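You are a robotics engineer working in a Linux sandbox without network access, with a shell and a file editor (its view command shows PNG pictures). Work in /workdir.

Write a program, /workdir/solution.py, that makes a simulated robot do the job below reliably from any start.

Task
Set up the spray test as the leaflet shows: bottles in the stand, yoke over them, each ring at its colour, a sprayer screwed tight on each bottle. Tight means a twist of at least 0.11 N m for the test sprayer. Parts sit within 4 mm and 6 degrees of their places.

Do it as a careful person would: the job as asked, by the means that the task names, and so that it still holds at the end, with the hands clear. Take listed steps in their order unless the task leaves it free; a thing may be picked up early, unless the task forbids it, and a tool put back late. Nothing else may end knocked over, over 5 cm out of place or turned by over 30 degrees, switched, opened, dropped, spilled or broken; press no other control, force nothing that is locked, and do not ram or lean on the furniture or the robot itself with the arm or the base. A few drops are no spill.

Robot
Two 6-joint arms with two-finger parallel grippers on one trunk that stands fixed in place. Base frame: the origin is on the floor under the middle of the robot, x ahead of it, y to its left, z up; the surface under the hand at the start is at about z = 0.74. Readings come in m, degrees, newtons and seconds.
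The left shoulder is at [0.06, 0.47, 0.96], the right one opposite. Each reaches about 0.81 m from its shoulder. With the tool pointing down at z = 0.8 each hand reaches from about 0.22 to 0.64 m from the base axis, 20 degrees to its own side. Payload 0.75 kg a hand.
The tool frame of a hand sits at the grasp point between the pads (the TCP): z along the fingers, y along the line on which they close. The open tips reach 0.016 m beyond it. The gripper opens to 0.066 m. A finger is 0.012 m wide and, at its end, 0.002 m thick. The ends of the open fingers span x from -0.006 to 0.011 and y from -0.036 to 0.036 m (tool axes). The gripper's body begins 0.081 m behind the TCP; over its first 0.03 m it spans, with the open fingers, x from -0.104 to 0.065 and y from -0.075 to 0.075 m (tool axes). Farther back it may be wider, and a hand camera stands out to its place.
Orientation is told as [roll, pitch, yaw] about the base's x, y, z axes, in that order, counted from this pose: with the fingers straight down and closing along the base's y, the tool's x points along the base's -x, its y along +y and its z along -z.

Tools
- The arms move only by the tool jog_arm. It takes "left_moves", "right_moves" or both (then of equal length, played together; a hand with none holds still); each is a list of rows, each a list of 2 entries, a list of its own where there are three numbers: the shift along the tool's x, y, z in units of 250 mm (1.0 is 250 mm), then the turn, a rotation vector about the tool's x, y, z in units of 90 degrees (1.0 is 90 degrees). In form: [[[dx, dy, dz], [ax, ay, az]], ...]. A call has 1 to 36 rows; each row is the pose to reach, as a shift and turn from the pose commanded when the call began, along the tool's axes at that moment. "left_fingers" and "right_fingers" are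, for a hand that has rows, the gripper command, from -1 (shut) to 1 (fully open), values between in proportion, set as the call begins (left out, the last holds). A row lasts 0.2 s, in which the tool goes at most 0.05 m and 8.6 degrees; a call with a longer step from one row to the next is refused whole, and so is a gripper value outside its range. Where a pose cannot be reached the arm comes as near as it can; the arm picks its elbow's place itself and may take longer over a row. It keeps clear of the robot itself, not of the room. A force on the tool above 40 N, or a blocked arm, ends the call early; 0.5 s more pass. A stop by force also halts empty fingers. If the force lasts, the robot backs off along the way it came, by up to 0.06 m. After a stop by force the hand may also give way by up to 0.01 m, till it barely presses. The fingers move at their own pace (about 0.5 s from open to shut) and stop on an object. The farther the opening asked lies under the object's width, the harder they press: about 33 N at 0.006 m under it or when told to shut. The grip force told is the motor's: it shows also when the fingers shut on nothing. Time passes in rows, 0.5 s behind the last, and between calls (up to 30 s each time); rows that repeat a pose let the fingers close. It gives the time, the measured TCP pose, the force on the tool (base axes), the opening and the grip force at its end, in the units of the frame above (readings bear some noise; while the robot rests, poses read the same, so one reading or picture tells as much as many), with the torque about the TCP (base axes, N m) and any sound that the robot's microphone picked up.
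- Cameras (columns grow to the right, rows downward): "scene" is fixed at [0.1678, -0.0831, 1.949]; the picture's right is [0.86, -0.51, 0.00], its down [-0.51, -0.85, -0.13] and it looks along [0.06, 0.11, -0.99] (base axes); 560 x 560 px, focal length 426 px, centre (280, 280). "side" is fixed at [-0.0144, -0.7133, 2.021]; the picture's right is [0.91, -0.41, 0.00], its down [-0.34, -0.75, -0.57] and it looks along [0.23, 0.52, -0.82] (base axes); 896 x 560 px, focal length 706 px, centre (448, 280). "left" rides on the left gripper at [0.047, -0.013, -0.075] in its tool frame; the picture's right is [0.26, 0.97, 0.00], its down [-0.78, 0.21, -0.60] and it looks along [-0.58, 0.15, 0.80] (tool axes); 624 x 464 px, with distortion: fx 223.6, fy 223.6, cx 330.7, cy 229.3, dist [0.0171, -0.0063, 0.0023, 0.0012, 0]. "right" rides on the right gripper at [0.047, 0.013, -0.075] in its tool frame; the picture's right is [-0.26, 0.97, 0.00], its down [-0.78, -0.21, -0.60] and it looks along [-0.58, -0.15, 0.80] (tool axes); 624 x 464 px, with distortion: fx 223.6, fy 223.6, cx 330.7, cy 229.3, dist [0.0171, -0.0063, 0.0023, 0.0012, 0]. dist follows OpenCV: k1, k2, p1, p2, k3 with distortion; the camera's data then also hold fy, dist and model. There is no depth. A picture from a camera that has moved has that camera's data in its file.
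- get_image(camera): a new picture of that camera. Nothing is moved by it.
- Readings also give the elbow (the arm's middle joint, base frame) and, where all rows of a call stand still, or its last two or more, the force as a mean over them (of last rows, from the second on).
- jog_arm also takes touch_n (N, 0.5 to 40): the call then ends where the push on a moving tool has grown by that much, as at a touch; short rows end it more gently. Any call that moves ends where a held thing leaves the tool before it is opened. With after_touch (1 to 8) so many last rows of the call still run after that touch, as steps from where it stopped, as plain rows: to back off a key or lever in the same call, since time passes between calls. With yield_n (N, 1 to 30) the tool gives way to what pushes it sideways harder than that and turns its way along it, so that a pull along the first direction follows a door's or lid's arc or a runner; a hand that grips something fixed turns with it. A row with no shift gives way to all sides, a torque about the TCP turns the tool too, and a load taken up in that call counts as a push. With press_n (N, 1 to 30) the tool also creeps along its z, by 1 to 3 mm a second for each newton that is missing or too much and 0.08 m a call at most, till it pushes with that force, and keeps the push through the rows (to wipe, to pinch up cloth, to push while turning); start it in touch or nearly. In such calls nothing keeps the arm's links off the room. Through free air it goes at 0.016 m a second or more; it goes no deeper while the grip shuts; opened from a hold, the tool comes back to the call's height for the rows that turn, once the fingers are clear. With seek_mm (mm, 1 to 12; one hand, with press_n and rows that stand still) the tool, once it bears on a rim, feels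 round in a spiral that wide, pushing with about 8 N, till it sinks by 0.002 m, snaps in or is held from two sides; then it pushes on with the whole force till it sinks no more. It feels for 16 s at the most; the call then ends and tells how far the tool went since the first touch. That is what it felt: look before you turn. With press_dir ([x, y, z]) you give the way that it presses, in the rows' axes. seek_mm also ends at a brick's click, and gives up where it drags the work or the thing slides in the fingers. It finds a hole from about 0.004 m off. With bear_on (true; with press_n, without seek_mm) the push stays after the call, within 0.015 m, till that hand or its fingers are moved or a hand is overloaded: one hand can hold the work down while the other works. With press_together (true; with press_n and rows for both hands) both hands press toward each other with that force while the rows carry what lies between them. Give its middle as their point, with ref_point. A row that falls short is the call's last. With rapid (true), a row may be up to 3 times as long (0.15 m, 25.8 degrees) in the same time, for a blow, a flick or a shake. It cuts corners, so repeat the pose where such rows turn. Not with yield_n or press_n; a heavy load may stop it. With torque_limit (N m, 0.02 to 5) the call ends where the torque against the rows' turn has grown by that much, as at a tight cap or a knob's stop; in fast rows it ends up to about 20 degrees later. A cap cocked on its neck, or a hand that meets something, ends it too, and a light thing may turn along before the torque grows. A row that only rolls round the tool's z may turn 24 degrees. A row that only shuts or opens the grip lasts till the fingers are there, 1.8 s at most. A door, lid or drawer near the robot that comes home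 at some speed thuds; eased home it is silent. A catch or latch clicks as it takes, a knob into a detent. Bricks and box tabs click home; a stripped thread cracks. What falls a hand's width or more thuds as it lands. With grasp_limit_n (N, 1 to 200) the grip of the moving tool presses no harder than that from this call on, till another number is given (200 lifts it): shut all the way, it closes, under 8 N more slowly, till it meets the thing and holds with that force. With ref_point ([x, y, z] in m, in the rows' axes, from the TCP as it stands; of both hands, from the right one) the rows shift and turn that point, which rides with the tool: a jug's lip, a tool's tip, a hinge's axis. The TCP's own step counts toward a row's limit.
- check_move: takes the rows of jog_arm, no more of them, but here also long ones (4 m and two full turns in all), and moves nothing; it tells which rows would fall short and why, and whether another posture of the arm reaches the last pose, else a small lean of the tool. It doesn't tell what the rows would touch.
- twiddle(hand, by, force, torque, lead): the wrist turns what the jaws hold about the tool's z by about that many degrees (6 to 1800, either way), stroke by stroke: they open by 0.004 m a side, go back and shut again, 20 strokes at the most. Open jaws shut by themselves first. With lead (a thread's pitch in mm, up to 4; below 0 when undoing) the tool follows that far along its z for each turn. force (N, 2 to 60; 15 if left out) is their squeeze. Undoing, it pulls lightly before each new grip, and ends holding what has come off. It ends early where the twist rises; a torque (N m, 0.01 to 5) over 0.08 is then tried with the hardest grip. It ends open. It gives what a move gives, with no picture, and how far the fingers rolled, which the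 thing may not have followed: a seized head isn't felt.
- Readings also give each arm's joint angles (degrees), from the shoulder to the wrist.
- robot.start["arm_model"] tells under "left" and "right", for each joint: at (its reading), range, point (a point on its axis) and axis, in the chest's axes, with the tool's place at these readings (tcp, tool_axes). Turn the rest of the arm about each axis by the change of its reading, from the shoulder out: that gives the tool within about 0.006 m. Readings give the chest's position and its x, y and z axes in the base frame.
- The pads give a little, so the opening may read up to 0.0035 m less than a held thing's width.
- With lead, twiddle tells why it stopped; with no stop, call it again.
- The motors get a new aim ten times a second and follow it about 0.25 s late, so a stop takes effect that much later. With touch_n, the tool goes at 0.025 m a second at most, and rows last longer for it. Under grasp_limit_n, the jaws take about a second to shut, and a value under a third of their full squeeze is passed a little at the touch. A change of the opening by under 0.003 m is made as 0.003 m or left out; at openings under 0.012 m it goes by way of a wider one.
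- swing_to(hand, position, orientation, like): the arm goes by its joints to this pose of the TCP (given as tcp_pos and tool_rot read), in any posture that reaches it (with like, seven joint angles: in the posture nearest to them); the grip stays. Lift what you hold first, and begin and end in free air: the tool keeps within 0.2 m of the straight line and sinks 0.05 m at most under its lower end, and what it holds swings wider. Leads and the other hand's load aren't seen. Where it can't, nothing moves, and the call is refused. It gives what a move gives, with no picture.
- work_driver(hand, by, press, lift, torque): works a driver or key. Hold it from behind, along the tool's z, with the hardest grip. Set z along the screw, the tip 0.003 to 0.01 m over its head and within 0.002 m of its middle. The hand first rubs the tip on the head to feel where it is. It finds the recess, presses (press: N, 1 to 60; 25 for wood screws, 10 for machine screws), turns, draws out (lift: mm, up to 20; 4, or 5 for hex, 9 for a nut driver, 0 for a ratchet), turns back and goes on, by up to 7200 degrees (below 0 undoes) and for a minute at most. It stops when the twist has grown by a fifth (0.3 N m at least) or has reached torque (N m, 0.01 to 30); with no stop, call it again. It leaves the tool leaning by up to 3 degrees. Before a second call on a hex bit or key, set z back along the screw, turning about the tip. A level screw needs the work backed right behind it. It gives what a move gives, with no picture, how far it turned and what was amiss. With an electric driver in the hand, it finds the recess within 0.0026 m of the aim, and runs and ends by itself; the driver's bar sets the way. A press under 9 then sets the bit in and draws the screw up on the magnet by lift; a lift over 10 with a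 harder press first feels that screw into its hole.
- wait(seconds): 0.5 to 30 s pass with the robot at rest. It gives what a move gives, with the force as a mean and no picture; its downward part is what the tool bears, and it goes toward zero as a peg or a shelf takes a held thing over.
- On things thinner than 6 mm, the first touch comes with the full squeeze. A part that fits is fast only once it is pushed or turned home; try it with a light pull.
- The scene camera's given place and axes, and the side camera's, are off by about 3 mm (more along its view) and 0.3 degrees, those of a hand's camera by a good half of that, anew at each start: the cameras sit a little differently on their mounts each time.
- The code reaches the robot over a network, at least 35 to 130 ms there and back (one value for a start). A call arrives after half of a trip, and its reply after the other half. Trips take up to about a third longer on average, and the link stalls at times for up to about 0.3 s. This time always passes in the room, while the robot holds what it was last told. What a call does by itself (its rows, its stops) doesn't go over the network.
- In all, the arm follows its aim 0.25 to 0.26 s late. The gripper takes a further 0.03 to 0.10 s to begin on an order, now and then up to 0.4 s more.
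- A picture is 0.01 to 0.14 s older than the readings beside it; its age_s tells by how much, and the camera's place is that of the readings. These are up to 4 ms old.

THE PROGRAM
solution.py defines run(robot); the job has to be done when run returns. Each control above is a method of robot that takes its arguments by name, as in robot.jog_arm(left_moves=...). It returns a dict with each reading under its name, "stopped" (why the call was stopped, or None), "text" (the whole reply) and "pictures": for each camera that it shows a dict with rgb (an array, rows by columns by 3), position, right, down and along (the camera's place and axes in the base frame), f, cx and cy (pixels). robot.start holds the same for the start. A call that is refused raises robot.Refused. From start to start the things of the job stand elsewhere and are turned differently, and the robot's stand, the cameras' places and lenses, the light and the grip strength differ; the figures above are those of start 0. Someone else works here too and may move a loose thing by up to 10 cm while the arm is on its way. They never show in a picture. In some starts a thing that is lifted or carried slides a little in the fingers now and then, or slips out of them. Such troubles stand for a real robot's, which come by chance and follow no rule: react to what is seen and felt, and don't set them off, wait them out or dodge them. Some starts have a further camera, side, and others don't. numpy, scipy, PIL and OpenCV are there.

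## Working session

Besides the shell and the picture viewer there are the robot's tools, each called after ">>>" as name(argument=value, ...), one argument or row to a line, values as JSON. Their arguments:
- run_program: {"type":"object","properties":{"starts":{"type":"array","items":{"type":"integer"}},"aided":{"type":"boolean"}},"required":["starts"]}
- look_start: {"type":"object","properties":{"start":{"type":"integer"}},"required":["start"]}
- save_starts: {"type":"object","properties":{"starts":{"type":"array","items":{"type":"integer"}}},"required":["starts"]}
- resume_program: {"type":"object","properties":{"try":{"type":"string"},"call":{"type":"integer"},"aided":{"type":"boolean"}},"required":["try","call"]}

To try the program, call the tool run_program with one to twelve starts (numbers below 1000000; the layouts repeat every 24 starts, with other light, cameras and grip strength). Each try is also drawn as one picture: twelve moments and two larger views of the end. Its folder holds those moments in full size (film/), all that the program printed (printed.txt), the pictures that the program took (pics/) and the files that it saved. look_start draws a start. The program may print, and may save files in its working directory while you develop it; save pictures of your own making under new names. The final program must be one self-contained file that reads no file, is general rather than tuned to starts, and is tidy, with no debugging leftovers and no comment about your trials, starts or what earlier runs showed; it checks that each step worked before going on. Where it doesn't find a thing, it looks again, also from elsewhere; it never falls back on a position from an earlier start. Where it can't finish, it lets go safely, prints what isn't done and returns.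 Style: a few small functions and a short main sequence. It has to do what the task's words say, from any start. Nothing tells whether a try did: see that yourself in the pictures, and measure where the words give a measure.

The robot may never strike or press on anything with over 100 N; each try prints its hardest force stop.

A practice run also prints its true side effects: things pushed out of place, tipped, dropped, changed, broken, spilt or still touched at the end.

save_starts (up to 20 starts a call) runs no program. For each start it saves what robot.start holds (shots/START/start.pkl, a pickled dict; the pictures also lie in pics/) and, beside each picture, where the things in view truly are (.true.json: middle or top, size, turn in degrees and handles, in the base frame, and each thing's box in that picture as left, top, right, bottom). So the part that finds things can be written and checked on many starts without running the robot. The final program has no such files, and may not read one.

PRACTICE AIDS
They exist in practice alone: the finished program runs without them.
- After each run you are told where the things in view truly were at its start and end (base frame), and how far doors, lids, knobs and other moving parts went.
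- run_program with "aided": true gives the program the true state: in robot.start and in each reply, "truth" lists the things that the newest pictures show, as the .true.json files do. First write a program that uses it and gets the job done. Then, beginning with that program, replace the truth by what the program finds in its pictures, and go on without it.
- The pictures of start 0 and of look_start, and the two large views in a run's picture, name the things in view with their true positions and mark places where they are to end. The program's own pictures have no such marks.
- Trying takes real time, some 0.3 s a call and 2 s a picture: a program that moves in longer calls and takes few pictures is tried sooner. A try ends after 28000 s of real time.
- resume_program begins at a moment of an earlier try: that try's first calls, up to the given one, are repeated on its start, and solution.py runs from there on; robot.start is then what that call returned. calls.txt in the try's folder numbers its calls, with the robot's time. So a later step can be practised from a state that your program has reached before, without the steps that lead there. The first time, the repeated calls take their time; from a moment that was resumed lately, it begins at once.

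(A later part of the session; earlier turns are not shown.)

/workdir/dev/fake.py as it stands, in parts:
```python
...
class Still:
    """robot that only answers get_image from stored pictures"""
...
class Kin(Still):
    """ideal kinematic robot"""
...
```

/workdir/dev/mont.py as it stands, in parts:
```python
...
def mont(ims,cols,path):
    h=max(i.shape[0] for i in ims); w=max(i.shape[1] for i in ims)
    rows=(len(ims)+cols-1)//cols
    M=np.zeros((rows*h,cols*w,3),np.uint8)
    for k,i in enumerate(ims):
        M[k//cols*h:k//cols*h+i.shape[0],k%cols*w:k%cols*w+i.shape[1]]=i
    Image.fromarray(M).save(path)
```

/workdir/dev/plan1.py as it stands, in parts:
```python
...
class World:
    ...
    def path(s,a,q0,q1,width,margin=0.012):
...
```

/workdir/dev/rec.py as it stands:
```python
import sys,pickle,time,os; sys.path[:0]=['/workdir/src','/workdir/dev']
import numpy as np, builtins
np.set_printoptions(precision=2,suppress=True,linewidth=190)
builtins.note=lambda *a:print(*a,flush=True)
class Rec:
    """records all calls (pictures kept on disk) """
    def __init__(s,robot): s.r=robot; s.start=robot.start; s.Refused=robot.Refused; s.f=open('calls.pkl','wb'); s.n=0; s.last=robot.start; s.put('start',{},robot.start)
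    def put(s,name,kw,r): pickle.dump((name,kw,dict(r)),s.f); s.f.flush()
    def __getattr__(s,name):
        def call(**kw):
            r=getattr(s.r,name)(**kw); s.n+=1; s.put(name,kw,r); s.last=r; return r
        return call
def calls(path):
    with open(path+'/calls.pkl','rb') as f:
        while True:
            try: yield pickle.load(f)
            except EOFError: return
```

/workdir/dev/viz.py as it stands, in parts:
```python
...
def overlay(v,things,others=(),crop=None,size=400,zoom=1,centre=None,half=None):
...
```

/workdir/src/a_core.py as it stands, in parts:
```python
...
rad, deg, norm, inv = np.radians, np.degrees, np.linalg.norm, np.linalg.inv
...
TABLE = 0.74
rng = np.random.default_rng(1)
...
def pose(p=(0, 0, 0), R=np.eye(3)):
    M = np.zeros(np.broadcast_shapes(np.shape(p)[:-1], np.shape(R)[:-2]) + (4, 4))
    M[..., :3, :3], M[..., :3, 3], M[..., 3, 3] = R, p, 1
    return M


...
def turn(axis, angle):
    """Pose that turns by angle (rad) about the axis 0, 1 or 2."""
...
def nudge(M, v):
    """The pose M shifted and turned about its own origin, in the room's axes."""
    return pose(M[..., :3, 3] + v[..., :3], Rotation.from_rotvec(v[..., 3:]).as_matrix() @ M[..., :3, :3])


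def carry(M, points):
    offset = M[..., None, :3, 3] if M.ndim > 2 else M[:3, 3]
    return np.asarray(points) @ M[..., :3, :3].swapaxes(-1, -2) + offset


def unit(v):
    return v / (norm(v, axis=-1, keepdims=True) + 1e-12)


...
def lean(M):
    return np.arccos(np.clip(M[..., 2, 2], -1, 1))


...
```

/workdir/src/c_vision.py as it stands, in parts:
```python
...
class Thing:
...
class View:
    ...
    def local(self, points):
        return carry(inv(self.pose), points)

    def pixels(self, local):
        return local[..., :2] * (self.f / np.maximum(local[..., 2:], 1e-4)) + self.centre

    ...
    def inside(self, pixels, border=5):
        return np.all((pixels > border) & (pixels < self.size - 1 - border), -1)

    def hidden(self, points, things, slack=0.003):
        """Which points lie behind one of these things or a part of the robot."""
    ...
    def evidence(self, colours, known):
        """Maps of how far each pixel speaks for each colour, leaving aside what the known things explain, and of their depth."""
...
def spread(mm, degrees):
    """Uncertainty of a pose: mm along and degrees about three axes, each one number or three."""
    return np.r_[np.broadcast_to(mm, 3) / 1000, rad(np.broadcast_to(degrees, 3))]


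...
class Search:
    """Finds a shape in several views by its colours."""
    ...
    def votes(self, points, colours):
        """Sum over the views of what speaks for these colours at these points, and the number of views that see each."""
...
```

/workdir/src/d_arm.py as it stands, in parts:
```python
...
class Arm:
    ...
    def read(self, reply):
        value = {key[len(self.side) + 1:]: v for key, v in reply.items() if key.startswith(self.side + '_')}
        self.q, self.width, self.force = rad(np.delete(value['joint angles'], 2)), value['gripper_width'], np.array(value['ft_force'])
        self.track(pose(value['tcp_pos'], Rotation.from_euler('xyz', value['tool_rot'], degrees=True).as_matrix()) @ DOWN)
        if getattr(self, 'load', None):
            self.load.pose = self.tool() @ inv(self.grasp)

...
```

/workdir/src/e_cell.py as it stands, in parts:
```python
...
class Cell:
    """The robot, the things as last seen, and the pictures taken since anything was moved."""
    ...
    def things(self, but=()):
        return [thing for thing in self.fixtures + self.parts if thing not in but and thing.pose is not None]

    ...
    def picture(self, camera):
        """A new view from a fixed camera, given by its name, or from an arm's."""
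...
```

>>> run_program(
  starts=[13,14,15,16,17,18,19,20,21,22,23],
  aided=true,
)

```text
start 13: the program ran to its end; ended at 172 s after 71 calls; force stops 0; side effects: none; picture: runs/024_start13/film.png
truly, at the start (base frame, m): neck yoke middle [0.419, 0.298, 0.76], turned 83.0 degrees; square test bottle middle [0.261, 0.484, 0.797], turned -60.0 degrees; blue lane ring middle [0.249, -0.345, 0.745], turned -66.0 degrees; square test bottle middle [0.26, 0.391, 0.797], turned -98.0 degrees; red lane ring middle [0.267, -0.137, 0.745], turned 95.0 degrees; square test bottle middle [0.279, 0.265, 0.797], turned -84.0 degrees; green lane ring middle [0.36, -0.408, 0.745], turned 18.0 degrees; square test bottle middle [0.257, 0.165, 0.797], turned -66.0 degrees; yellow lane ring middle [0.268, -0.264, 0.745], turned 0.0 degrees; test sprayer middle [0.467, -0.107, 0.755], turned 90.0 degrees; test sprayer middle [0.499, -0.199, 0.752], turned 2.0 degrees; test sprayer middle [0.413, -0.303, 0.837], turned -90.0 degrees; test sprayer middle [0.501, -0.352, 0.757], turned -90.0 degrees; leaflet middle [0.716, 0.032, 0.873], turned -100.0 degrees
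truly, at the end (base frame, m): neck yoke middle [0.419, 0.298, 0.76], turned 83.0 degrees; square test bottle middle [0.261, 0.484, 0.797], turned -60.0 degrees; blue lane ring middle [0.249, -0.345, 0.745], turned -66.0 degrees; square test bottle middle [0.26, 0.391, 0.797], turned -98.0 degrees; red lane ring middle [0.267, -0.137, 0.745], turned 95.0 degrees; square test bottle middle [0.279, 0.265, 0.797], turned -84.0 degrees; green lane ring middle [0.36, -0.408, 0.745], turned 18.0 degrees; square test bottle middle [0.257, 0.165, 0.797], turned -66.0 degrees; yellow lane ring middle [0.268, -0.264, 0.745], turned 0.0 degrees; test sprayer middle [0.467, -0.107, 0.755], turned 90.0 degrees; test sprayer middle [0.499, -0.199, 0.752], turned 2.0 degrees; test sprayer middle [0.413, -0.303, 0.837], turned -90.0 degrees; test sprayer middle [0.501, -0.352, 0.757], turned -90.0 degrees

start 14: the program ran to its end; ended at 173 s after 72 calls; force stops 0; side effects: none; picture: runs/024_start14/film.png
truly, at the start (base frame, m): neck yoke middle [0.393, 0.325, 0.76], turned -103.0 degrees; square test bottle middle [0.282, 0.534, 0.797], turned 119.0 degrees; blue lane ring middle [0.27, -0.34, 0.745], turned 165.0 degrees; square test bottle middle [0.249, 0.403, 0.797], turned 177.0 degrees; red lane ring middle [0.222, -0.176, 0.745], turned 55.0 degrees; square test bottle middle [0.245, 0.294, 0.797], turned -80.0 degrees; green lane ring middle [0.28, -0.414, 0.745], turned 144.0 degrees; square test bottle middle [0.215, 0.178, 0.797], turned 77.0 degrees; yellow lane ring middle [0.206, -0.262, 0.745], turned -92.0 degrees; test sprayer middle [0.365, -0.135, 0.771], turned -139.0 degrees; test sprayer middle [0.461, -0.254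, 0.757], turned 101.0 degrees; test sprayer middle [0.345, -0.318, 0.757], turned 75.0 degrees; test sprayer middle [0.382, -0.401, 0.757], turned 12.0 degrees; leaflet middle [0.654, 0.061, 0.873], turned -88.0 degrees
truly, at the end (base frame, m): neck yoke middle [0.393, 0.325, 0.76], turned -103.0 degrees; square test bottle middle [0.282, 0.534, 0.797], turned 119.0 degrees; blue lane ring middle [0.27, -0.34, 0.745], turned 165.0 degrees; square test bottle middle [0.249, 0.403, 0.797], turned 177.0 degrees; red lane ring middle [0.222, -0.176, 0.745], turned 55.0 degrees; square test bottle middle [0.245, 0.294, 0.797], turned -80.0 degrees; green lane ring middle [0.28, -0.414, 0.745], turned 144.0 degrees; square test bottle middle [0.215, 0.178, 0.797], turned 77.0 degrees; yellow lane ring middle [0.206, -0.262, 0.745], turned -92.0 degrees; test sprayer middle [0.365, -0.135, 0.771], turned -139.0 degrees; test sprayer middle [0.461, -0.254, 0.757], turned 101.0 degrees; test sprayer middle [0.345, -0.318, 0.757], turned 75.0 degrees; test sprayer middle [0.382, -0.401, 0.757], turned 12.0 degrees

start 15: the program ran to its end; ended at 178 s after 72 calls; force stops 0; side effects: none; picture: runs/024_start15/film.png
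truly, at the start (base frame, m): neck yoke middle [0.451, 0.382, 0.76], turned -81.0 degrees; square test bottle middle [0.278, 0.56, 0.797], turned 11.0 degrees; blue lane ring middle [0.338, -0.179, 0.745], turned -24.0 degrees; square test bottle middle [0.274, 0.352, 0.797], turned -99.0 degrees; red lane ring middle [0.325, -0.096, 0.745], turned -135.0 degrees; square test bottle middle [0.31, 0.282, 0.797], turned -88.0 degrees; green lane ring middle [0.293, -0.277, 0.745], turned 120.0 degrees; square test bottle middle [0.244, 0.265, 0.797], turned -7.0 degrees; yellow lane ring middle [0.255, -0.143, 0.745], turned 28.0 degrees; test sprayer middle [0.437, -0.081, 0.756], turned -75.0 degrees; test sprayer middle [0.508, -0.119, 0.752], turned -23.0 degrees; test sprayer middle [0.413, -0.253, 0.837], turned -90.0 degrees; test sprayer middle [0.516, -0.297, 0.757], turned -74.0 degrees; leaflet middle [0.669, 0.08, 0.873], turned -90.0 degrees
truly, at the end (base frame, m): neck yoke middle [0.451, 0.382, 0.76], turned -81.0 degrees; square test bottle middle [0.278, 0.56, 0.797], turned 11.0 degrees; blue lane ring middle [0.338, -0.179, 0.745], turned -24.0 degrees; square test bottle middle [0.274, 0.352, 0.797], turned -99.0 degrees; red lane ring middle [0.325, -0.096, 0.745], turned -135.0 degrees; square test bottle middle [0.31, 0.282, 0.797], turned -88.0 degrees; green lane ring middle [0.293, -0.277, 0.745], turned 120.0 degrees; square test bottle middle [0.244, 0.265, 0.797], turned -7.0 degrees; yellow lane ring middle [0.255, -0.143, 0.745], turned 28.0 degrees; test sprayer middle [0.437, -0.081, 0.756], turned -75.0 degrees; test sprayer middle [0.508, -0.119, 0.752], turned -23.0 degrees; test sprayer middle [0.413, -0.253, 0.837], turned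 -90.0 degrees; test sprayer middle [0.516, -0.297, 0.757], turned -74.0 degrees

start 16: the program ran to its end; ended at 181 s after 72 calls; force stops 0; side effects: none; picture: runs/024_start16/film.png
truly, at the start (base frame, m): neck yoke middle [0.555, 0.301, 0.76], turned -154.0 degrees; square test bottle middle [0.408, 0.475, 0.797], turned 39.0 degrees; blue lane ring middle [0.324, -0.322, 0.745], turned -117.0 degrees; square test bottle middle [0.306, 0.279, 0.797], turned -90.0 degrees; red lane ring middle [0.303, -0.179, 0.745], turned 58.0 degrees; square test bottle middle [0.371, 0.19, 0.797], turned -2.0 degrees; green lane ring middle [0.298, -0.417, 0.745], turned -98.0 degrees; square test bottle middle [0.476, 0.119, 0.797], turned 42.0 degrees; yellow lane ring middle [0.359, -0.248, 0.745], turned 84.0 degrees; test sprayer middle [0.537, -0.22, 0.757], turned 21.0 degrees; test sprayer middle [0.418, -0.287, 0.756], turned -179.0 degrees; test sprayer middle [0.548, -0.349, 0.754], turned -6.0 degrees; test sprayer middle [0.463, -0.459, 0.837], turned -90.0 degrees; leaflet middle [0.719, -0.07, 0.873], turned -90.0 degrees
truly, at the end (base frame, m): neck yoke middle [0.555, 0.301, 0.76], turned -154.0 degrees; square test bottle middle [0.408, 0.475, 0.797], turned 39.0 degrees; blue lane ring middle [0.324, -0.322, 0.745], turned -117.0 degrees; square test bottle middle [0.306, 0.279, 0.797], turned -90.0 degrees; red lane ring middle [0.303, -0.179, 0.745], turned 58.0 degrees; square test bottle middle [0.371, 0.19, 0.797], turned -2.0 degrees; green lane ring middle [0.298, -0.417, 0.745], turned -98.0 degrees; square test bottle middle [0.476, 0.119, 0.797], turned 42.0 degrees; yellow lane ring middle [0.359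, -0.248, 0.745], turned 84.0 degrees; test sprayer middle [0.537, -0.22, 0.757], turned 21.0 degrees; test sprayer middle [0.418, -0.287, 0.756], turned -179.0 degrees; test sprayer middle [0.548, -0.349, 0.754], turned -6.0 degrees; test sprayer middle [0.463, -0.459, 0.837], turned -90.0 degrees

start 17: the program ran to its end; ended at 168 s after 72 calls; force stops 0; side effects: none; picture: runs/024_start17/film.png
truly, at the start (base frame, m): neck yoke middle [0.48, 0.43, 0.76], turned -84.0 degrees; square test bottle middle [0.488, 0.61, 0.797], turned -48.0 degrees; blue lane ring middle [0.347, -0.196, 0.745], turned -177.0 degrees; square test bottle middle [0.337, 0.492, 0.797], turned 65.0 degrees; red lane ring middle [0.3, 0.017, 0.745], turned 23.0 degrees; square test bottle middle [0.328, 0.405, 0.797], turned -94.0 degrees; green lane ring middle [0.322, -0.314, 0.745], turned 152.0 degrees; square test bottle middle [0.312, 0.321, 0.797], turned -160.0 degrees; yellow lane ring middle [0.327, -0.122, 0.745], turned -75.0 degrees; test sprayer middle [0.459, -0.002, 0.812], turned 117.0 degrees; test sprayer middle [0.463, -0.147, 0.837], turned -90.0 degrees; test sprayer middle [0.341, -0.201, 0.769], turned -33.0 degrees; test sprayer middle [0.494, -0.239, 0.765], turned -32.0 degrees
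truly, at the end (base frame, m): neck yoke middle [0.48, 0.43, 0.76], turned -84.0 degrees; square test bottle middle [0.488, 0.61, 0.797], turned -48.0 degrees; blue lane ring middle [0.347, -0.196, 0.745], turned -177.0 degrees; square test bottle middle [0.337, 0.492, 0.797], turned 65.0 degrees; red lane ring middle [0.3, 0.017, 0.745], turned 23.0 degrees; square test bottle middle [0.328, 0.405, 0.797], turned -94.0 degrees; green lane ring middle [0.322, -0.314, 0.745], turned 152.0 degrees; square test bottle middle [0.312, 0.321, 0.797], turned -160.0 degrees; yellow lane ring middle [0.327, -0.122, 0.745], turned -75.0 degrees; test sprayer middle [0.459, -0.002, 0.812], turned 117.0 degrees; test sprayer middle [0.463, -0.147, 0.837], turned -90.0 degrees; test sprayer middle [0.341, -0.201, 0.769], turned -33.0 degrees; test sprayer middle [0.494, -0.239, 0.765], turned -32.0 degrees

start 18: the program ran to its end; ended at 166 s after 71 calls; force stops 0; side effects: none; picture: runs/024_start18/film.png
truly, at the start (base frame, m): neck yoke middle [0.559, 0.356, 0.76], turned -113.0 degrees; square test bottle middle [0.378, 0.495, 0.797], turned -26.0 degrees; blue lane ring middle [0.355, -0.286, 0.745], turned -40.0 degrees; square test bottle middle [0.378, 0.349, 0.797], turned -159.0 degrees; red lane ring middle [0.348, -0.082, 0.745], turned -120.0 degrees; square test bottle middle [0.378, 0.271, 0.797], turned 141.0 degrees; green lane ring middle [0.435, -0.403, 0.745], turned -58.0 degrees; square test bottle middle [0.351, 0.17, 0.797], turned -157.0 degrees; yellow lane ring middle [0.42, -0.22, 0.745], turned -91.0 degrees; test sprayer middle [0.403, -0.079, 0.757], turned -21.0 degrees; test sprayer middle [0.416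, -0.198, 0.774], turned -36.0 degrees; test sprayer middle [0.513, -0.253, 0.837], turned -90.0 degrees; test sprayer middle [0.453, -0.359, 0.755], turned 175.0 degrees
truly, at the end (base frame, m): neck yoke middle [0.559, 0.356, 0.76], turned -113.0 degrees; square test bottle middle [0.378, 0.495, 0.797], turned -26.0 degrees; blue lane ring middle [0.355, -0.286, 0.745], turned -40.0 degrees; square test bottle middle [0.378, 0.349, 0.797], turned -159.0 degrees; red lane ring middle [0.348, -0.082, 0.745], turned -120.0 degrees; square test bottle middle [0.378, 0.271, 0.797], turned 141.0 degrees; green lane ring middle [0.435, -0.403, 0.745], turned -58.0 degrees; square test bottle middle [0.351, 0.17, 0.797], turned -157.0 degrees; yellow lane ring middle [0.42, -0.22, 0.745], turned -91.0 degrees; test sprayer middle [0.403, -0.079, 0.757], turned -21.0 degrees; test sprayer middle [0.416, -0.198, 0.774], turned -36.0 degrees; test sprayer middle [0.513, -0.253, 0.837], turned -90.0 degrees; test sprayer middle [0.453, -0.359, 0.755], turned 175.0 degrees

start 19: the program ran to its end; ended at 183 s after 72 calls; force stops 0; side effects: none; picture: runs/024_start19/film.png
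truly, at the start (base frame, m): neck yoke middle [0.44, 0.373, 0.76], turned -85.0 degrees; square test bottle middle [0.281, 0.507, 0.797], turned 42.0 degrees; blue lane ring middle [0.291, -0.274, 0.745], turned 3.0 degrees; square test bottle middle [0.292, 0.411, 0.797], turned -83.0 degrees; red lane ring middle [0.35, -0.159, 0.745], turned -99.0 degrees; square test bottle middle [0.287, 0.334, 0.797], turned -164.0 degrees; green lane ring middle [0.287, -0.372, 0.745], turned 98.0 degrees; square test bottle middle [0.377, 0.209, 0.797], turned -101.0 degrees; yellow lane ring middle [0.273, -0.165, 0.745], turned 27.0 degrees; test sprayer middle [0.485, -0.174, 0.752], turned -129.0 degrees; test sprayer middle [0.499, -0.254, 0.757], turned 27.0 degrees; test sprayer middle [0.505, -0.34, 0.753], turned -1.0 degrees; test sprayer middle [0.413, -0.359, 0.837], turned -90.0 degrees; leaflet middle [0.669, 0.03, 0.873], turned -90.0 degrees
truly, at the end (base frame, m): neck yoke middle [0.44, 0.373, 0.76], turned -85.0 degrees; square test bottle middle [0.281, 0.507, 0.797], turned 42.0 degrees; blue lane ring middle [0.291, -0.274, 0.745], turned 3.0 degrees; square test bottle middle [0.292, 0.411, 0.797], turned -83.0 degrees; red lane ring middle [0.35, -0.159, 0.745], turned -99.0 degrees; square test bottle middle [0.287, 0.334, 0.797], turned -164.0 degrees; green lane ring middle [0.287, -0.372, 0.745], turned 98.0 degrees; square test bottle middle [0.377, 0.209, 0.797], turned -101.0 degrees; yellow lane ring middle [0.273, -0.165, 0.745], turned 27.0 degrees; test sprayer middle [0.485, -0.174, 0.752], turned -129.0 degrees; test sprayer middle [0.499, -0.254, 0.757], turned 27.0 degrees; test sprayer middle [0.505, -0.34, 0.753], turned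 -1.0 degrees; test sprayer middle [0.413, -0.359, 0.837], turned -90.0 degrees

start 20: the program ran to its end; ended at 171 s after 73 calls; force stops 0; side effects: none; picture: runs/024_start20/film.png
truly, at the start (base frame, m): neck yoke middle [0.544, 0.307, 0.76], turned -95.0 degrees; square test bottle middle [0.381, 0.439, 0.797], turned 129.0 degrees; blue lane ring middle [0.365, -0.224, 0.745], turned 104.0 degrees; square test bottle middle [0.373, 0.343, 0.797], turned -54.0 degrees; red lane ring middle [0.452, -0.202, 0.745], turned -5.0 degrees; square test bottle middle [0.406, 0.267, 0.797], turned -92.0 degrees; green lane ring middle [0.364, -0.52, 0.745], turned -133.0 degrees; square test bottle middle [0.408, 0.196, 0.797], turned 21.0 degrees; yellow lane ring middle [0.416, -0.305, 0.745], turned 116.0 degrees; test sprayer middle [0.603, -0.249, 0.757], turned 88.0 degrees; test sprayer middle [0.513, -0.297, 0.837], turned -90.0 degrees; test sprayer middle [0.513, -0.353, 0.837], turned -90.0 degrees; test sprayer middle [0.578, -0.411, 0.757], turned -73.0 degrees
truly, at the end (base frame, m): neck yoke middle [0.544, 0.307, 0.76], turned -95.0 degrees; square test bottle middle [0.381, 0.439, 0.797], turned 129.0 degrees; blue lane ring middle [0.365, -0.224, 0.745], turned 104.0 degrees; square test bottle middle [0.373, 0.343, 0.797], turned -54.0 degrees; red lane ring middle [0.452, -0.202, 0.745], turned -5.0 degrees; square test bottle middle [0.406, 0.267, 0.797], turned -92.0 degrees; green lane ring middle [0.364, -0.52, 0.745], turned -133.0 degrees; square test bottle middle [0.408, 0.196, 0.797], turned 21.0 degrees; yellow lane ring middle [0.416, -0.305, 0.745], turned 116.0 degrees; test sprayer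 middle [0.603, -0.249, 0.757], turned 88.0 degrees; test sprayer middle [0.513, -0.297, 0.837], turned -90.0 degrees; test sprayer middle [0.513, -0.353, 0.837], turned -90.0 degrees; test sprayer middle [0.578, -0.411, 0.757], turned -73.0 degrees

start 21: the program ran to its end; ended at 176 s after 70 calls; force stops 0; side effects: none; picture: runs/024_start21/film.png
truly, at the start (base frame, m): neck yoke middle [0.411, 0.435, 0.76], turned -95.0 degrees; square test bottle middle [0.242, 0.614, 0.797], turned 165.0 degrees; blue lane ring middle [0.209, -0.228, 0.745], turned 118.0 degrees; square test bottle middle [0.242, 0.502, 0.797], turned -94.0 degrees; red lane ring middle [0.253, -0.063, 0.745], turned -126.0 degrees; square test bottle middle [0.245, 0.364, 0.797], turned 93.0 degrees; green lane ring middle [0.456, -0.345, 0.745], turned 28.0 degrees; square test bottle middle [0.222, 0.284, 0.797], turned 35.0 degrees; yellow lane ring middle [0.24, -0.146, 0.745], turned 150.0 degrees; test sprayer middle [0.455, -0.071, 0.755], turned -174.0 degrees; test sprayer middle [0.363, -0.147, 0.837], turned -90.0 degrees; test sprayer middle [0.469, -0.19, 0.758], turned -90.0 degrees; test sprayer middle [0.387, -0.303, 0.757], turned 117.0 degrees; leaflet middle [0.619, 0.13, 0.873], turned -90.0 degrees
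truly, at the end (base frame, m): neck yoke middle [0.411, 0.435, 0.76], turned -95.0 degrees; square test bottle middle [0.242, 0.614, 0.797], turned 165.0 degrees; blue lane ring middle [0.209, -0.228, 0.745], turned 118.0 degrees; square test bottle middle [0.242, 0.502, 0.797], turned -94.0 degrees; red lane ring middle [0.253, -0.063, 0.745], turned -126.0 degrees; square test bottle middle [0.245, 0.364, 0.797], turned 93.0 degrees; green lane ring middle [0.456, -0.345, 0.745], turned 28.0 degrees; square test bottle middle [0.222, 0.284, 0.797], turned 35.0 degrees; yellow lane ring middle [0.24, -0.146, 0.745], turned 150.0 degrees; test sprayer middle [0.455, -0.071, 0.755], turned -174.0 degrees; test sprayer middle [0.363, -0.147, 0.837], turned -90.0 degrees; test sprayer middle [0.469, -0.19, 0.758], turned -90.0 degrees; test sprayer middle [0.387, -0.303, 0.757], turned 117.0 degrees

start 22: the program ran to its end; ended at 164 s after 71 calls; force stops 0; side effects: none; picture: runs/024_start22/film.png
truly, at the start (base frame, m): neck yoke middle [0.542, 0.403, 0.76], turned -88.0 degrees; square test bottle middle [0.426, 0.602, 0.797], turned 85.0 degrees; blue lane ring middle [0.456, -0.296, 0.745], turned -3.0 degrees; square test bottle middle [0.378, 0.452, 0.797], turned 36.0 degrees; red lane ring middle [0.336, -0.142, 0.745], turned -3.0 degrees; square test bottle middle [0.365, 0.351, 0.797], turned -78.0 degrees; green lane ring middle [0.351, -0.331, 0.745], turned 159.0 degrees; square test bottle middle [0.383, 0.257, 0.797], turned -116.0 degrees; yellow lane ring middle [0.39, -0.187, 0.745], turned -90.0 degrees; test sprayer middle [0.43, -0.085, 0.766], turned -14.0 degrees; test sprayer middle [0.455, -0.145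, 0.755], turned 179.0 degrees; test sprayer middle [0.613, -0.231, 0.757], turned 99.0 degrees; test sprayer middle [0.461, -0.316, 0.767], turned 144.0 degrees
truly, at the end (base frame, m): neck yoke middle [0.542, 0.403, 0.76], turned -88.0 degrees; square test bottle middle [0.426, 0.602, 0.797], turned 85.0 degrees; blue lane ring middle [0.456, -0.296, 0.745], turned -3.0 degrees; square test bottle middle [0.378, 0.452, 0.797], turned 36.0 degrees; red lane ring middle [0.336, -0.142, 0.745], turned -3.0 degrees; square test bottle middle [0.365, 0.351, 0.797], turned -78.0 degrees; green lane ring middle [0.351, -0.331, 0.745], turned 159.0 degrees; square test bottle middle [0.383, 0.257, 0.797], turned -116.0 degrees; yellow lane ring middle [0.39, -0.187, 0.745], turned -90.0 degrees; test sprayer middle [0.43, -0.085, 0.766], turned -14.0 degrees; test sprayer middle [0.455, -0.145, 0.755], turned 179.0 degrees; test sprayer middle [0.613, -0.231, 0.757], turned 99.0 degrees; test sprayer middle [0.461, -0.316, 0.767], turned 144.0 degrees

start 23: the program ran to its end; ended at 172 s after 71 calls; force stops 0; side effects: none; picture: runs/024_start23/film.png
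truly, at the start (base frame, m): neck yoke middle [0.565, 0.196, 0.76], turned -115.0 degrees; square test bottle middle [0.342, 0.382, 0.797], turned -13.0 degrees; blue lane ring middle [0.355, -0.371, 0.745], turned -105.0 degrees; square test bottle middle [0.323, 0.233, 0.797], turned 179.0 degrees; red lane ring middle [0.341, -0.288, 0.745], turned -62.0 degrees; square test bottle middle [0.317, 0.139, 0.797], turned 99.0 degrees; green lane ring middle [0.389, -0.469, 0.745], turned -94.0 degrees; square test bottle middle [0.299, 0.028, 0.797], turned -1.0 degrees; yellow lane ring middle [0.42, -0.351, 0.745], turned 43.0 degrees; test sprayer middle [0.667, -0.192, 0.757], turned 110.0 degrees; test sprayer middle [0.618, -0.256, 0.757], turned -46.0 degrees; test sprayer middle [0.611, -0.361, 0.76], turned 158.0 degrees; test sprayer middle [0.572, -0.419, 0.755], turned -33.0 degrees
truly, at the end (base frame, m): neck yoke middle [0.565, 0.196, 0.76], turned -115.0 degrees; square test bottle middle [0.342, 0.382, 0.797], turned -13.0 degrees; blue lane ring middle [0.355, -0.371, 0.745], turned -105.0 degrees; square test bottle middle [0.323, 0.233, 0.797], turned 179.0 degrees; red lane ring middle [0.341, -0.288, 0.745], turned -62.0 degrees; square test bottle middle [0.317, 0.139, 0.797], turned 99.0 degrees; green lane ring middle [0.389, -0.469, 0.745], turned -94.0 degrees; square test bottle middle [0.299, 0.028, 0.797], turned -1.0 degrees; yellow lane ring middle [0.42, -0.351, 0.745], turned 43.0 degrees; test sprayer middle [0.667, -0.192, 0.757], turned 110.0 degrees; test sprayer middle [0.618, -0.256, 0.757], turned -46.0 degrees; test sprayer middle [0.611, -0.361, 0.76], turned 158.0 degrees; test sprayer middle [0.572, -0.419,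 0.755], turned -33.0 degrees
```

```bash
cd /workdir/runs; for d in 023* 024*; do echo $d $(grep -E "^(stand|leaflet) 0" $d/log.txt | cut -c1-12) $(grep -c shares $d/log.txt) $(grep shares $d/log.txt | sed -n '2p;$p' | sed 's/.*misses//' | tr -d '[]' | tr ' ' '\n' | sort -g | tail -1); done; df -h /workdir | tail -1; du -sh .
```

```text
023_start0 stand 0.7457 leaflet 0.97 4 1.91
023_start1 stand 0.56 leaflet 0.76 4 1.66
023_start10 stand 0.6328 leaflet 0.81 4 2.38
023_start11 stand 0.7642 leaflet 0.82 4 6.95
023_start12 stand 0.6714 leaflet 0.87 4 5.37
023_start2 stand 0.6885 leaflet 0.98 4 3.37
023_start3 stand 0.4642 leaflet 0.84 4 2.62
023_start4 stand 0.7242 leaflet 0.76 4 6.02
023_start5 stand 0.9142 leaflet 0.66 4 3.81
023_start6 stand 0.7256 leaflet 0.92 4 1.98
023_start7 stand 0.9034 leaflet 0.91 4 5.52
023_start8 stand 0.6485 leaflet 0.62 4 6.13
024_start13 stand 0.6614 leaflet 0.75 4 3.77
024_start14 stand 0.9057 leaflet 0.92 4 2.3
024_start15 stand 0.6909 leaflet 0.80 4 1.28
024_start16 stand 0.6671 leaflet 0.74 4 4.4
024_start17 stand 0.77 leaflet 0.86 4 1.64
024_start18 stand 0.5171 leaflet 0.80 4 3.24
024_start19 stand 0.5928 leaflet 0.88 4 2.77
024_start20 stand 0.63 leaflet 0.95 4 3.36
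024_start21 stand 0.9542 leaflet 0.64 4 1.84
024_start22 stand 0.7016 leaflet 0.83 4 2.03
024_start23 stand 0.6742 leaflet 0.96 4 2.79
/dev/vda        252G  4.3G   77G   6% /
2.4G	.
```

```bash
cd /workdir; cat > dev/data.py <<'EOF'
import sys,glob; sys.path[:0]=['/workdir/src','/workdir/dev']
from fake import *
from rec import calls
from e_cell import *
def folder(s): return sorted(glob.glob(f'/workdir/runs/02[234]_start{s}'))[-1]
def load(s,side=True,views=True):
    d=folder(s); C=pickle.load(open(d+'/cal.pkl','rb')); it=calls(d); start=next(it)[2]
    r=Kin(start); cell=Cell(r); cell.fixed=C['fixed']; cell.tints=C['tints']
    if not side: cell.fixed.pop('side',None)
    for a,e in zip(cell.arms,C['errors']): a.errors=e
    cell.fixtures=[Thing(n,sh,p) for (n,sh),p in zip((('stand',STAND),('rack',RACK),('leaflet',LEAFLET)),C['fixtures'])]
    cell.stand,cell.leaflet=cell.fixtures[0],cell.fixtures[2]
    truth={}; cell.robot=Still(start,{})
    for name,kw,rep in it:
        if name=='get_image':
            for t in rep['truth']: truth[t['name'],tuple(np.round(np.array(t['centre'])/.012))]=t
            if views and (kw['camera']!='side' or side): cell.robot.pics=rep['pictures']; cell.picture({'left':cell.arms[0],'right':cell.arms[1]}.get(kw['camera'],kw['camera']))
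        else:
            for a in cell.arms: a.read(rep); a.goal=a.q
    cell.robot=r
    # true stand place
    p=cell.stand.pose[:3,3]; true=np.array([.34+.05*round((p[0]-.34)/.05),.03+.05*round((p[1]-.03)/.05),.74])
    cell.to_true=pose(true)@inv(cell.stand.pose)
    return cell,[t for t in truth.values() if t['name']!='leaflet']
CENTRE={'sprayer':(.007,0,-.015),'bottle':(0,0,.057),'yoke':(0,0,.02),'ring':(0,0,.005)}
def compare(cell,thing,truth):
    kind=thing.name.split()[-1]; M=cell.to_true@thing.pose; c=carry(M,CENTRE[kind])
    t=min((t for t in truth if all(w in t['name'] for w in thing.name.split())),key=lambda t:norm(c-t['centre']))
    return (c-t['centre'])*1000,deg(lean(M))-t['tilt'],t
EOF
cat > src/f_find.py <<'EOF'
from e_cell import *


# ---------------------------------------------------------------- finding the parts

SIDEWAYS = turn(0, np.pi / 2)
RESTS = {BOTTLE: [pose(), pose(), SIDEWAYS], SPRAYER: [pose(), SIDEWAYS, inv(SIDEWAYS)]}


def on_table(points):
    return (points[..., 0] > 0.12) & (points[..., 0] < 0.95) & (np.abs(points[..., 1]) < 0.85)


def anchors(search, colour, count):
    """Points in the room that have this colour of the shape's in most views, the likeliest first."""
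    found = [np.zeros((0, 3))]
    for view, (maps, _) in zip(search.views, search.maps):
        rays = view.rays(np.argwhere(maps[colour] > 0.4)[:, ::-1] * 2.0) @ view.pose[:3, :3].T
        rays = rays[rays[:, 2] < -0.1]
        rays, eye = rays / rays[:, 2:], view.pose[:3, 3]
        rays = rng.permutation(rays[on_table(eye + rays * (TABLE + 0.03 - eye[2]))])[:50]
        found.append((eye + rays[:, None] * (TABLE + np.arange(0.004, 0.19, 0.004) - eye[2])[:, None]).reshape(-1, 3))
    points = np.concatenate(found)
    total, seen = search.votes(points, colour)
    score, best = total / (seen + 2), []
    while len(best) < count and len(score) and score.max() > 0.22:
        best.append((score.max(), points[score.argmax()], colour))
        score[norm(points - best[-1][1], axis=1) < 0.5 * search.shape.radius] = -1
    return best


def guesses(shape, anchor, colour, n):
    """Poses that bring some point of that colour to the anchor, most of them near a way that the shape rests."""
    rests = np.array(RESTS.get(shape, [pose()]))
    M = turn(2, rng.uniform(-np.pi, np.pi, n)) @ rests[rng.integers(len(rests), size=n)]
    M = nudge(M, np.c_[np.zeros((n, 3)), rng.normal(size=(n, 3)) * rng.choice([0, 0.15, 0.5, 2], (n, 1))])
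    M = pose(anchor) @ M @ pose(-rng.choice(shape.points[shape.colours == shape.palette[colour]], n))
    return M[carry(M, shape.probes[0][::3])[..., 2].min(1) > TABLE - 0.008]


def best_views(views, point, count):
    """The views that see a point nearest and from the most different directions."""
    views = [view for view in views if view.inside(view.pixels(view.local(point)), 20) and not view.hidden(point[None], [])[0]]
    sights, chosen = np.array([view.pose[:3, 3] - point for view in views]).reshape(-1, 3), []
    merit = np.array([view.f for view in views]) / norm(sights, axis=1).clip(0.25)
    for _ in range(min(count, len(views))):
        chosen.append(merit.argmax())
        merit *= norm(unit(sights) - unit(sights[chosen[-1]]), axis=1).clip(0, 0.6) + 1e-3
        merit[chosen] = -1
    return [views[k] for k in chosen]


def discover(cell, part, tries=6):
    """Looks for a part all over the table in the present views."""
    shape, known = part.shape, cell.things([part])
    search = Search(shape, cell.views, known)
    keys = [k for k, colour in enumerate(shape.palette) if colour not in DULL] or [0]
    for _, anchor, colour in sorted((row for k in keys for row in anchors(search, k, tries)), key=lambda row: -row[0])[:tries]:
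        near = Search(shape, best_views(cell.views, anchor, 7), known)
        poses = guesses(shape, anchor, colour, 5000 if shape is SPRAYER else 1500)
        if len(near.views) < 2 or not len(poses):
            continue
        thing, share = near.best(poses, spread(5, 4 if shape is YOKE else 10), FREE, 4)
        agreement = near.agreement(thing.pose)
        note(part.name, 'anchor', round(_, 2), anchor, 'share %.2f agreement %.2f views %.1f' % (share, *agreement))
        if share > 0.5 and agreement[0] > 0.3:
            part.pose = thing.pose
            return True
    return False


def list_parts():
    return ([Thing('yoke', YOKE)] + [Thing('bottle', BOTTLE) for _ in LANES] + [Thing('sprayer', SPRAYER) for _ in LANES]
            + [Thing(f'{colour} ring', shape) for colour, shape in RINGS.items()])
EOF
cat > tmp/t4.py <<'EOF'
import sys; sys.path[:0]=['/workdir/src','/workdir/dev']
from data import *
from f_find import *
for s in map(int,sys.argv[1:]):
    cell,truth=load(s); cell.parts=list_parts()
    for p in cell.parts:
        t=time.time(); ok=discover(cell,p)
        print('   ',p.name,'%.1fs'%(time.time()-t),compare(cell,p,truth)[:2] if ok else 'MISSING')
EOF
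python3 tmp/t4.py 0
```

```text
yoke anchor 0.93 [0.5  0.27 0.74] share 0.87 agreement 0.82 views 4.6
    yoke 1.6s (array([ 0.52,  0.28, -0.1 ]), np.float64(0.1086312175737898))
bottle anchor 0.92 [0.33 0.25 0.78] share 0.81 agreement 0.50 views 6.7
    bottle 0.4s (array([0.4 , 0.11, 0.61]), np.float64(0.12745529592638782))
bottle anchor 0.91 [0.29 0.39 0.82] share 0.32 agreement 0.54 views 5.8
bottle anchor 0.91 [0.28 0.36 0.8 ] share 0.31 agreement 0.52 views 5.5
bottle anchor 0.9 [0.31 0.36 0.81] share 0.29 agreement 0.65 views 5.7
bottle anchor 0.9 [0.29 0.38 0.78] share 0.30 agreement 0.50 views 6.2
bottle anchor 0.89 [0.41 0.47 0.78] share 0.28 agreement 0.56 views 5.8
bottle anchor 0.89 [0.39 0.47 0.81] share 0.34 agreement 0.58 views 6.9
    bottle 1.6s MISSING
bottle anchor 0.91 [0.29 0.38 0.82] share 0.81 agreement 0.52 views 5.9
    bottle 0.4s (array([ 0.33, -0.07,  0.93]), np.float64(0.1798694329951243))
bottle anchor 0.89 [0.41 0.47 0.78] share 0.28 agreement 0.56 views 5.8
bottle anchor 0.89 [0.38 0.47 0.8 ] share 0.33 agreement 0.52 views 7.0
bottle anchor 0.89 [0.41 0.46 0.82] share 0.30 agreement 0.58 views 6.9
bottle anchor 0.89 [0.39 0.55 0.8 ] share 0.71 agreement 0.51 views 6.7
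    bottle 1.1s (array([ 0.5 , -0.25,  0.87]), np.float64(0.16749132348031034))
sprayer anchor 0.91 [ 0.25 -0.08  0.77] share 0.71 agreement 0.64 views 6.8
    sprayer 0.6s (array([-0.14,  0.36,  0.17]), np.float64(0.03191930149401401))
sprayer anchor 0.89 [ 0.38 -0.1   0.77] share 0.79 agreement 0.47 views 5.7
    sprayer 0.7s (array([0.07, 0.67, 0.69]), np.float64(0.18119477610009938))
sprayer anchor 0.87 [ 0.31 -0.27  0.75] share 0.79 agreement 0.55 views 5.0
    sprayer 0.6s (array([-0.01,  0.09,  1.34]), np.float64(0.49073568588286776))
sprayer anchor 0.82 [ 0.38 -0.25  0.9 ] share 0.68 agreement 0.39 views 6.5
    sprayer 0.6s (array([-0.42,  0.28,  0.96]), np.float64(0.3198113514377194))
blue ring anchor 0.76 [ 0.27 -0.26  0.75] share 0.70 agreement 0.62 views 5.4
    blue ring 0.4s (array([-0.53,  0.4 ,  1.54]), np.float64(1.0420376327038317))
red ring anchor 0.89 [ 0.24 -0.1   0.75] share 0.60 agreement 0.79 views 4.5
    red ring 0.4s (array([-0.19, -0.04,  1.57]), np.float64(2.695267591037619))
green ring anchor 0.87 [ 0.28 -0.39  0.75] share 0.78 agreement 0.79 views 6.5
    green ring 0.4s (array([-1.12, -0.47,  1.03]), np.float64(0.9462191220508318))
yellow ring anchor 0.9 [ 0.25 -0.21  0.74] share 0.73 agreement 0.93 views 7.0
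    yellow ring 0.4s (array([-0.46, -0.13,  1.34]), np.float64(0.28168556342768714))
```

```bash
cd /workdir; cat > tmp/t5.py <<'EOF'
import sys; sys.path[:0]=['/workdir/src','/workdir/dev']
from data import *
from f_find import *
ims=[]
for s in (0,5,14):
    cell,truth=load(s); b=[t for t in truth if 'bottle' in t['name']][1]
    vs=best_views(cell.views,np.array(b['centre']),7)
    for v in vs[:2]:
        m,n=v.evidence(['pale'],cell.things())
        e=cv2.resize(((m[0]+.6)/1.6*255).astype(np.uint8),None,fx=2,fy=2,interpolation=0)
        a=overlay(v,[],centre=b['centre'],half=.2,size=330); rgb=v.rgb; v.rgb=np.dstack([e]*3); c=overlay(v,[],centre=b['centre'],half=.2,size=330); v.rgb=rgb
        ims+=[a,c]
mont(ims,4,'tmp/a.png')
EOF
python3 tmp/t5.py
```

```text
(no output)
```

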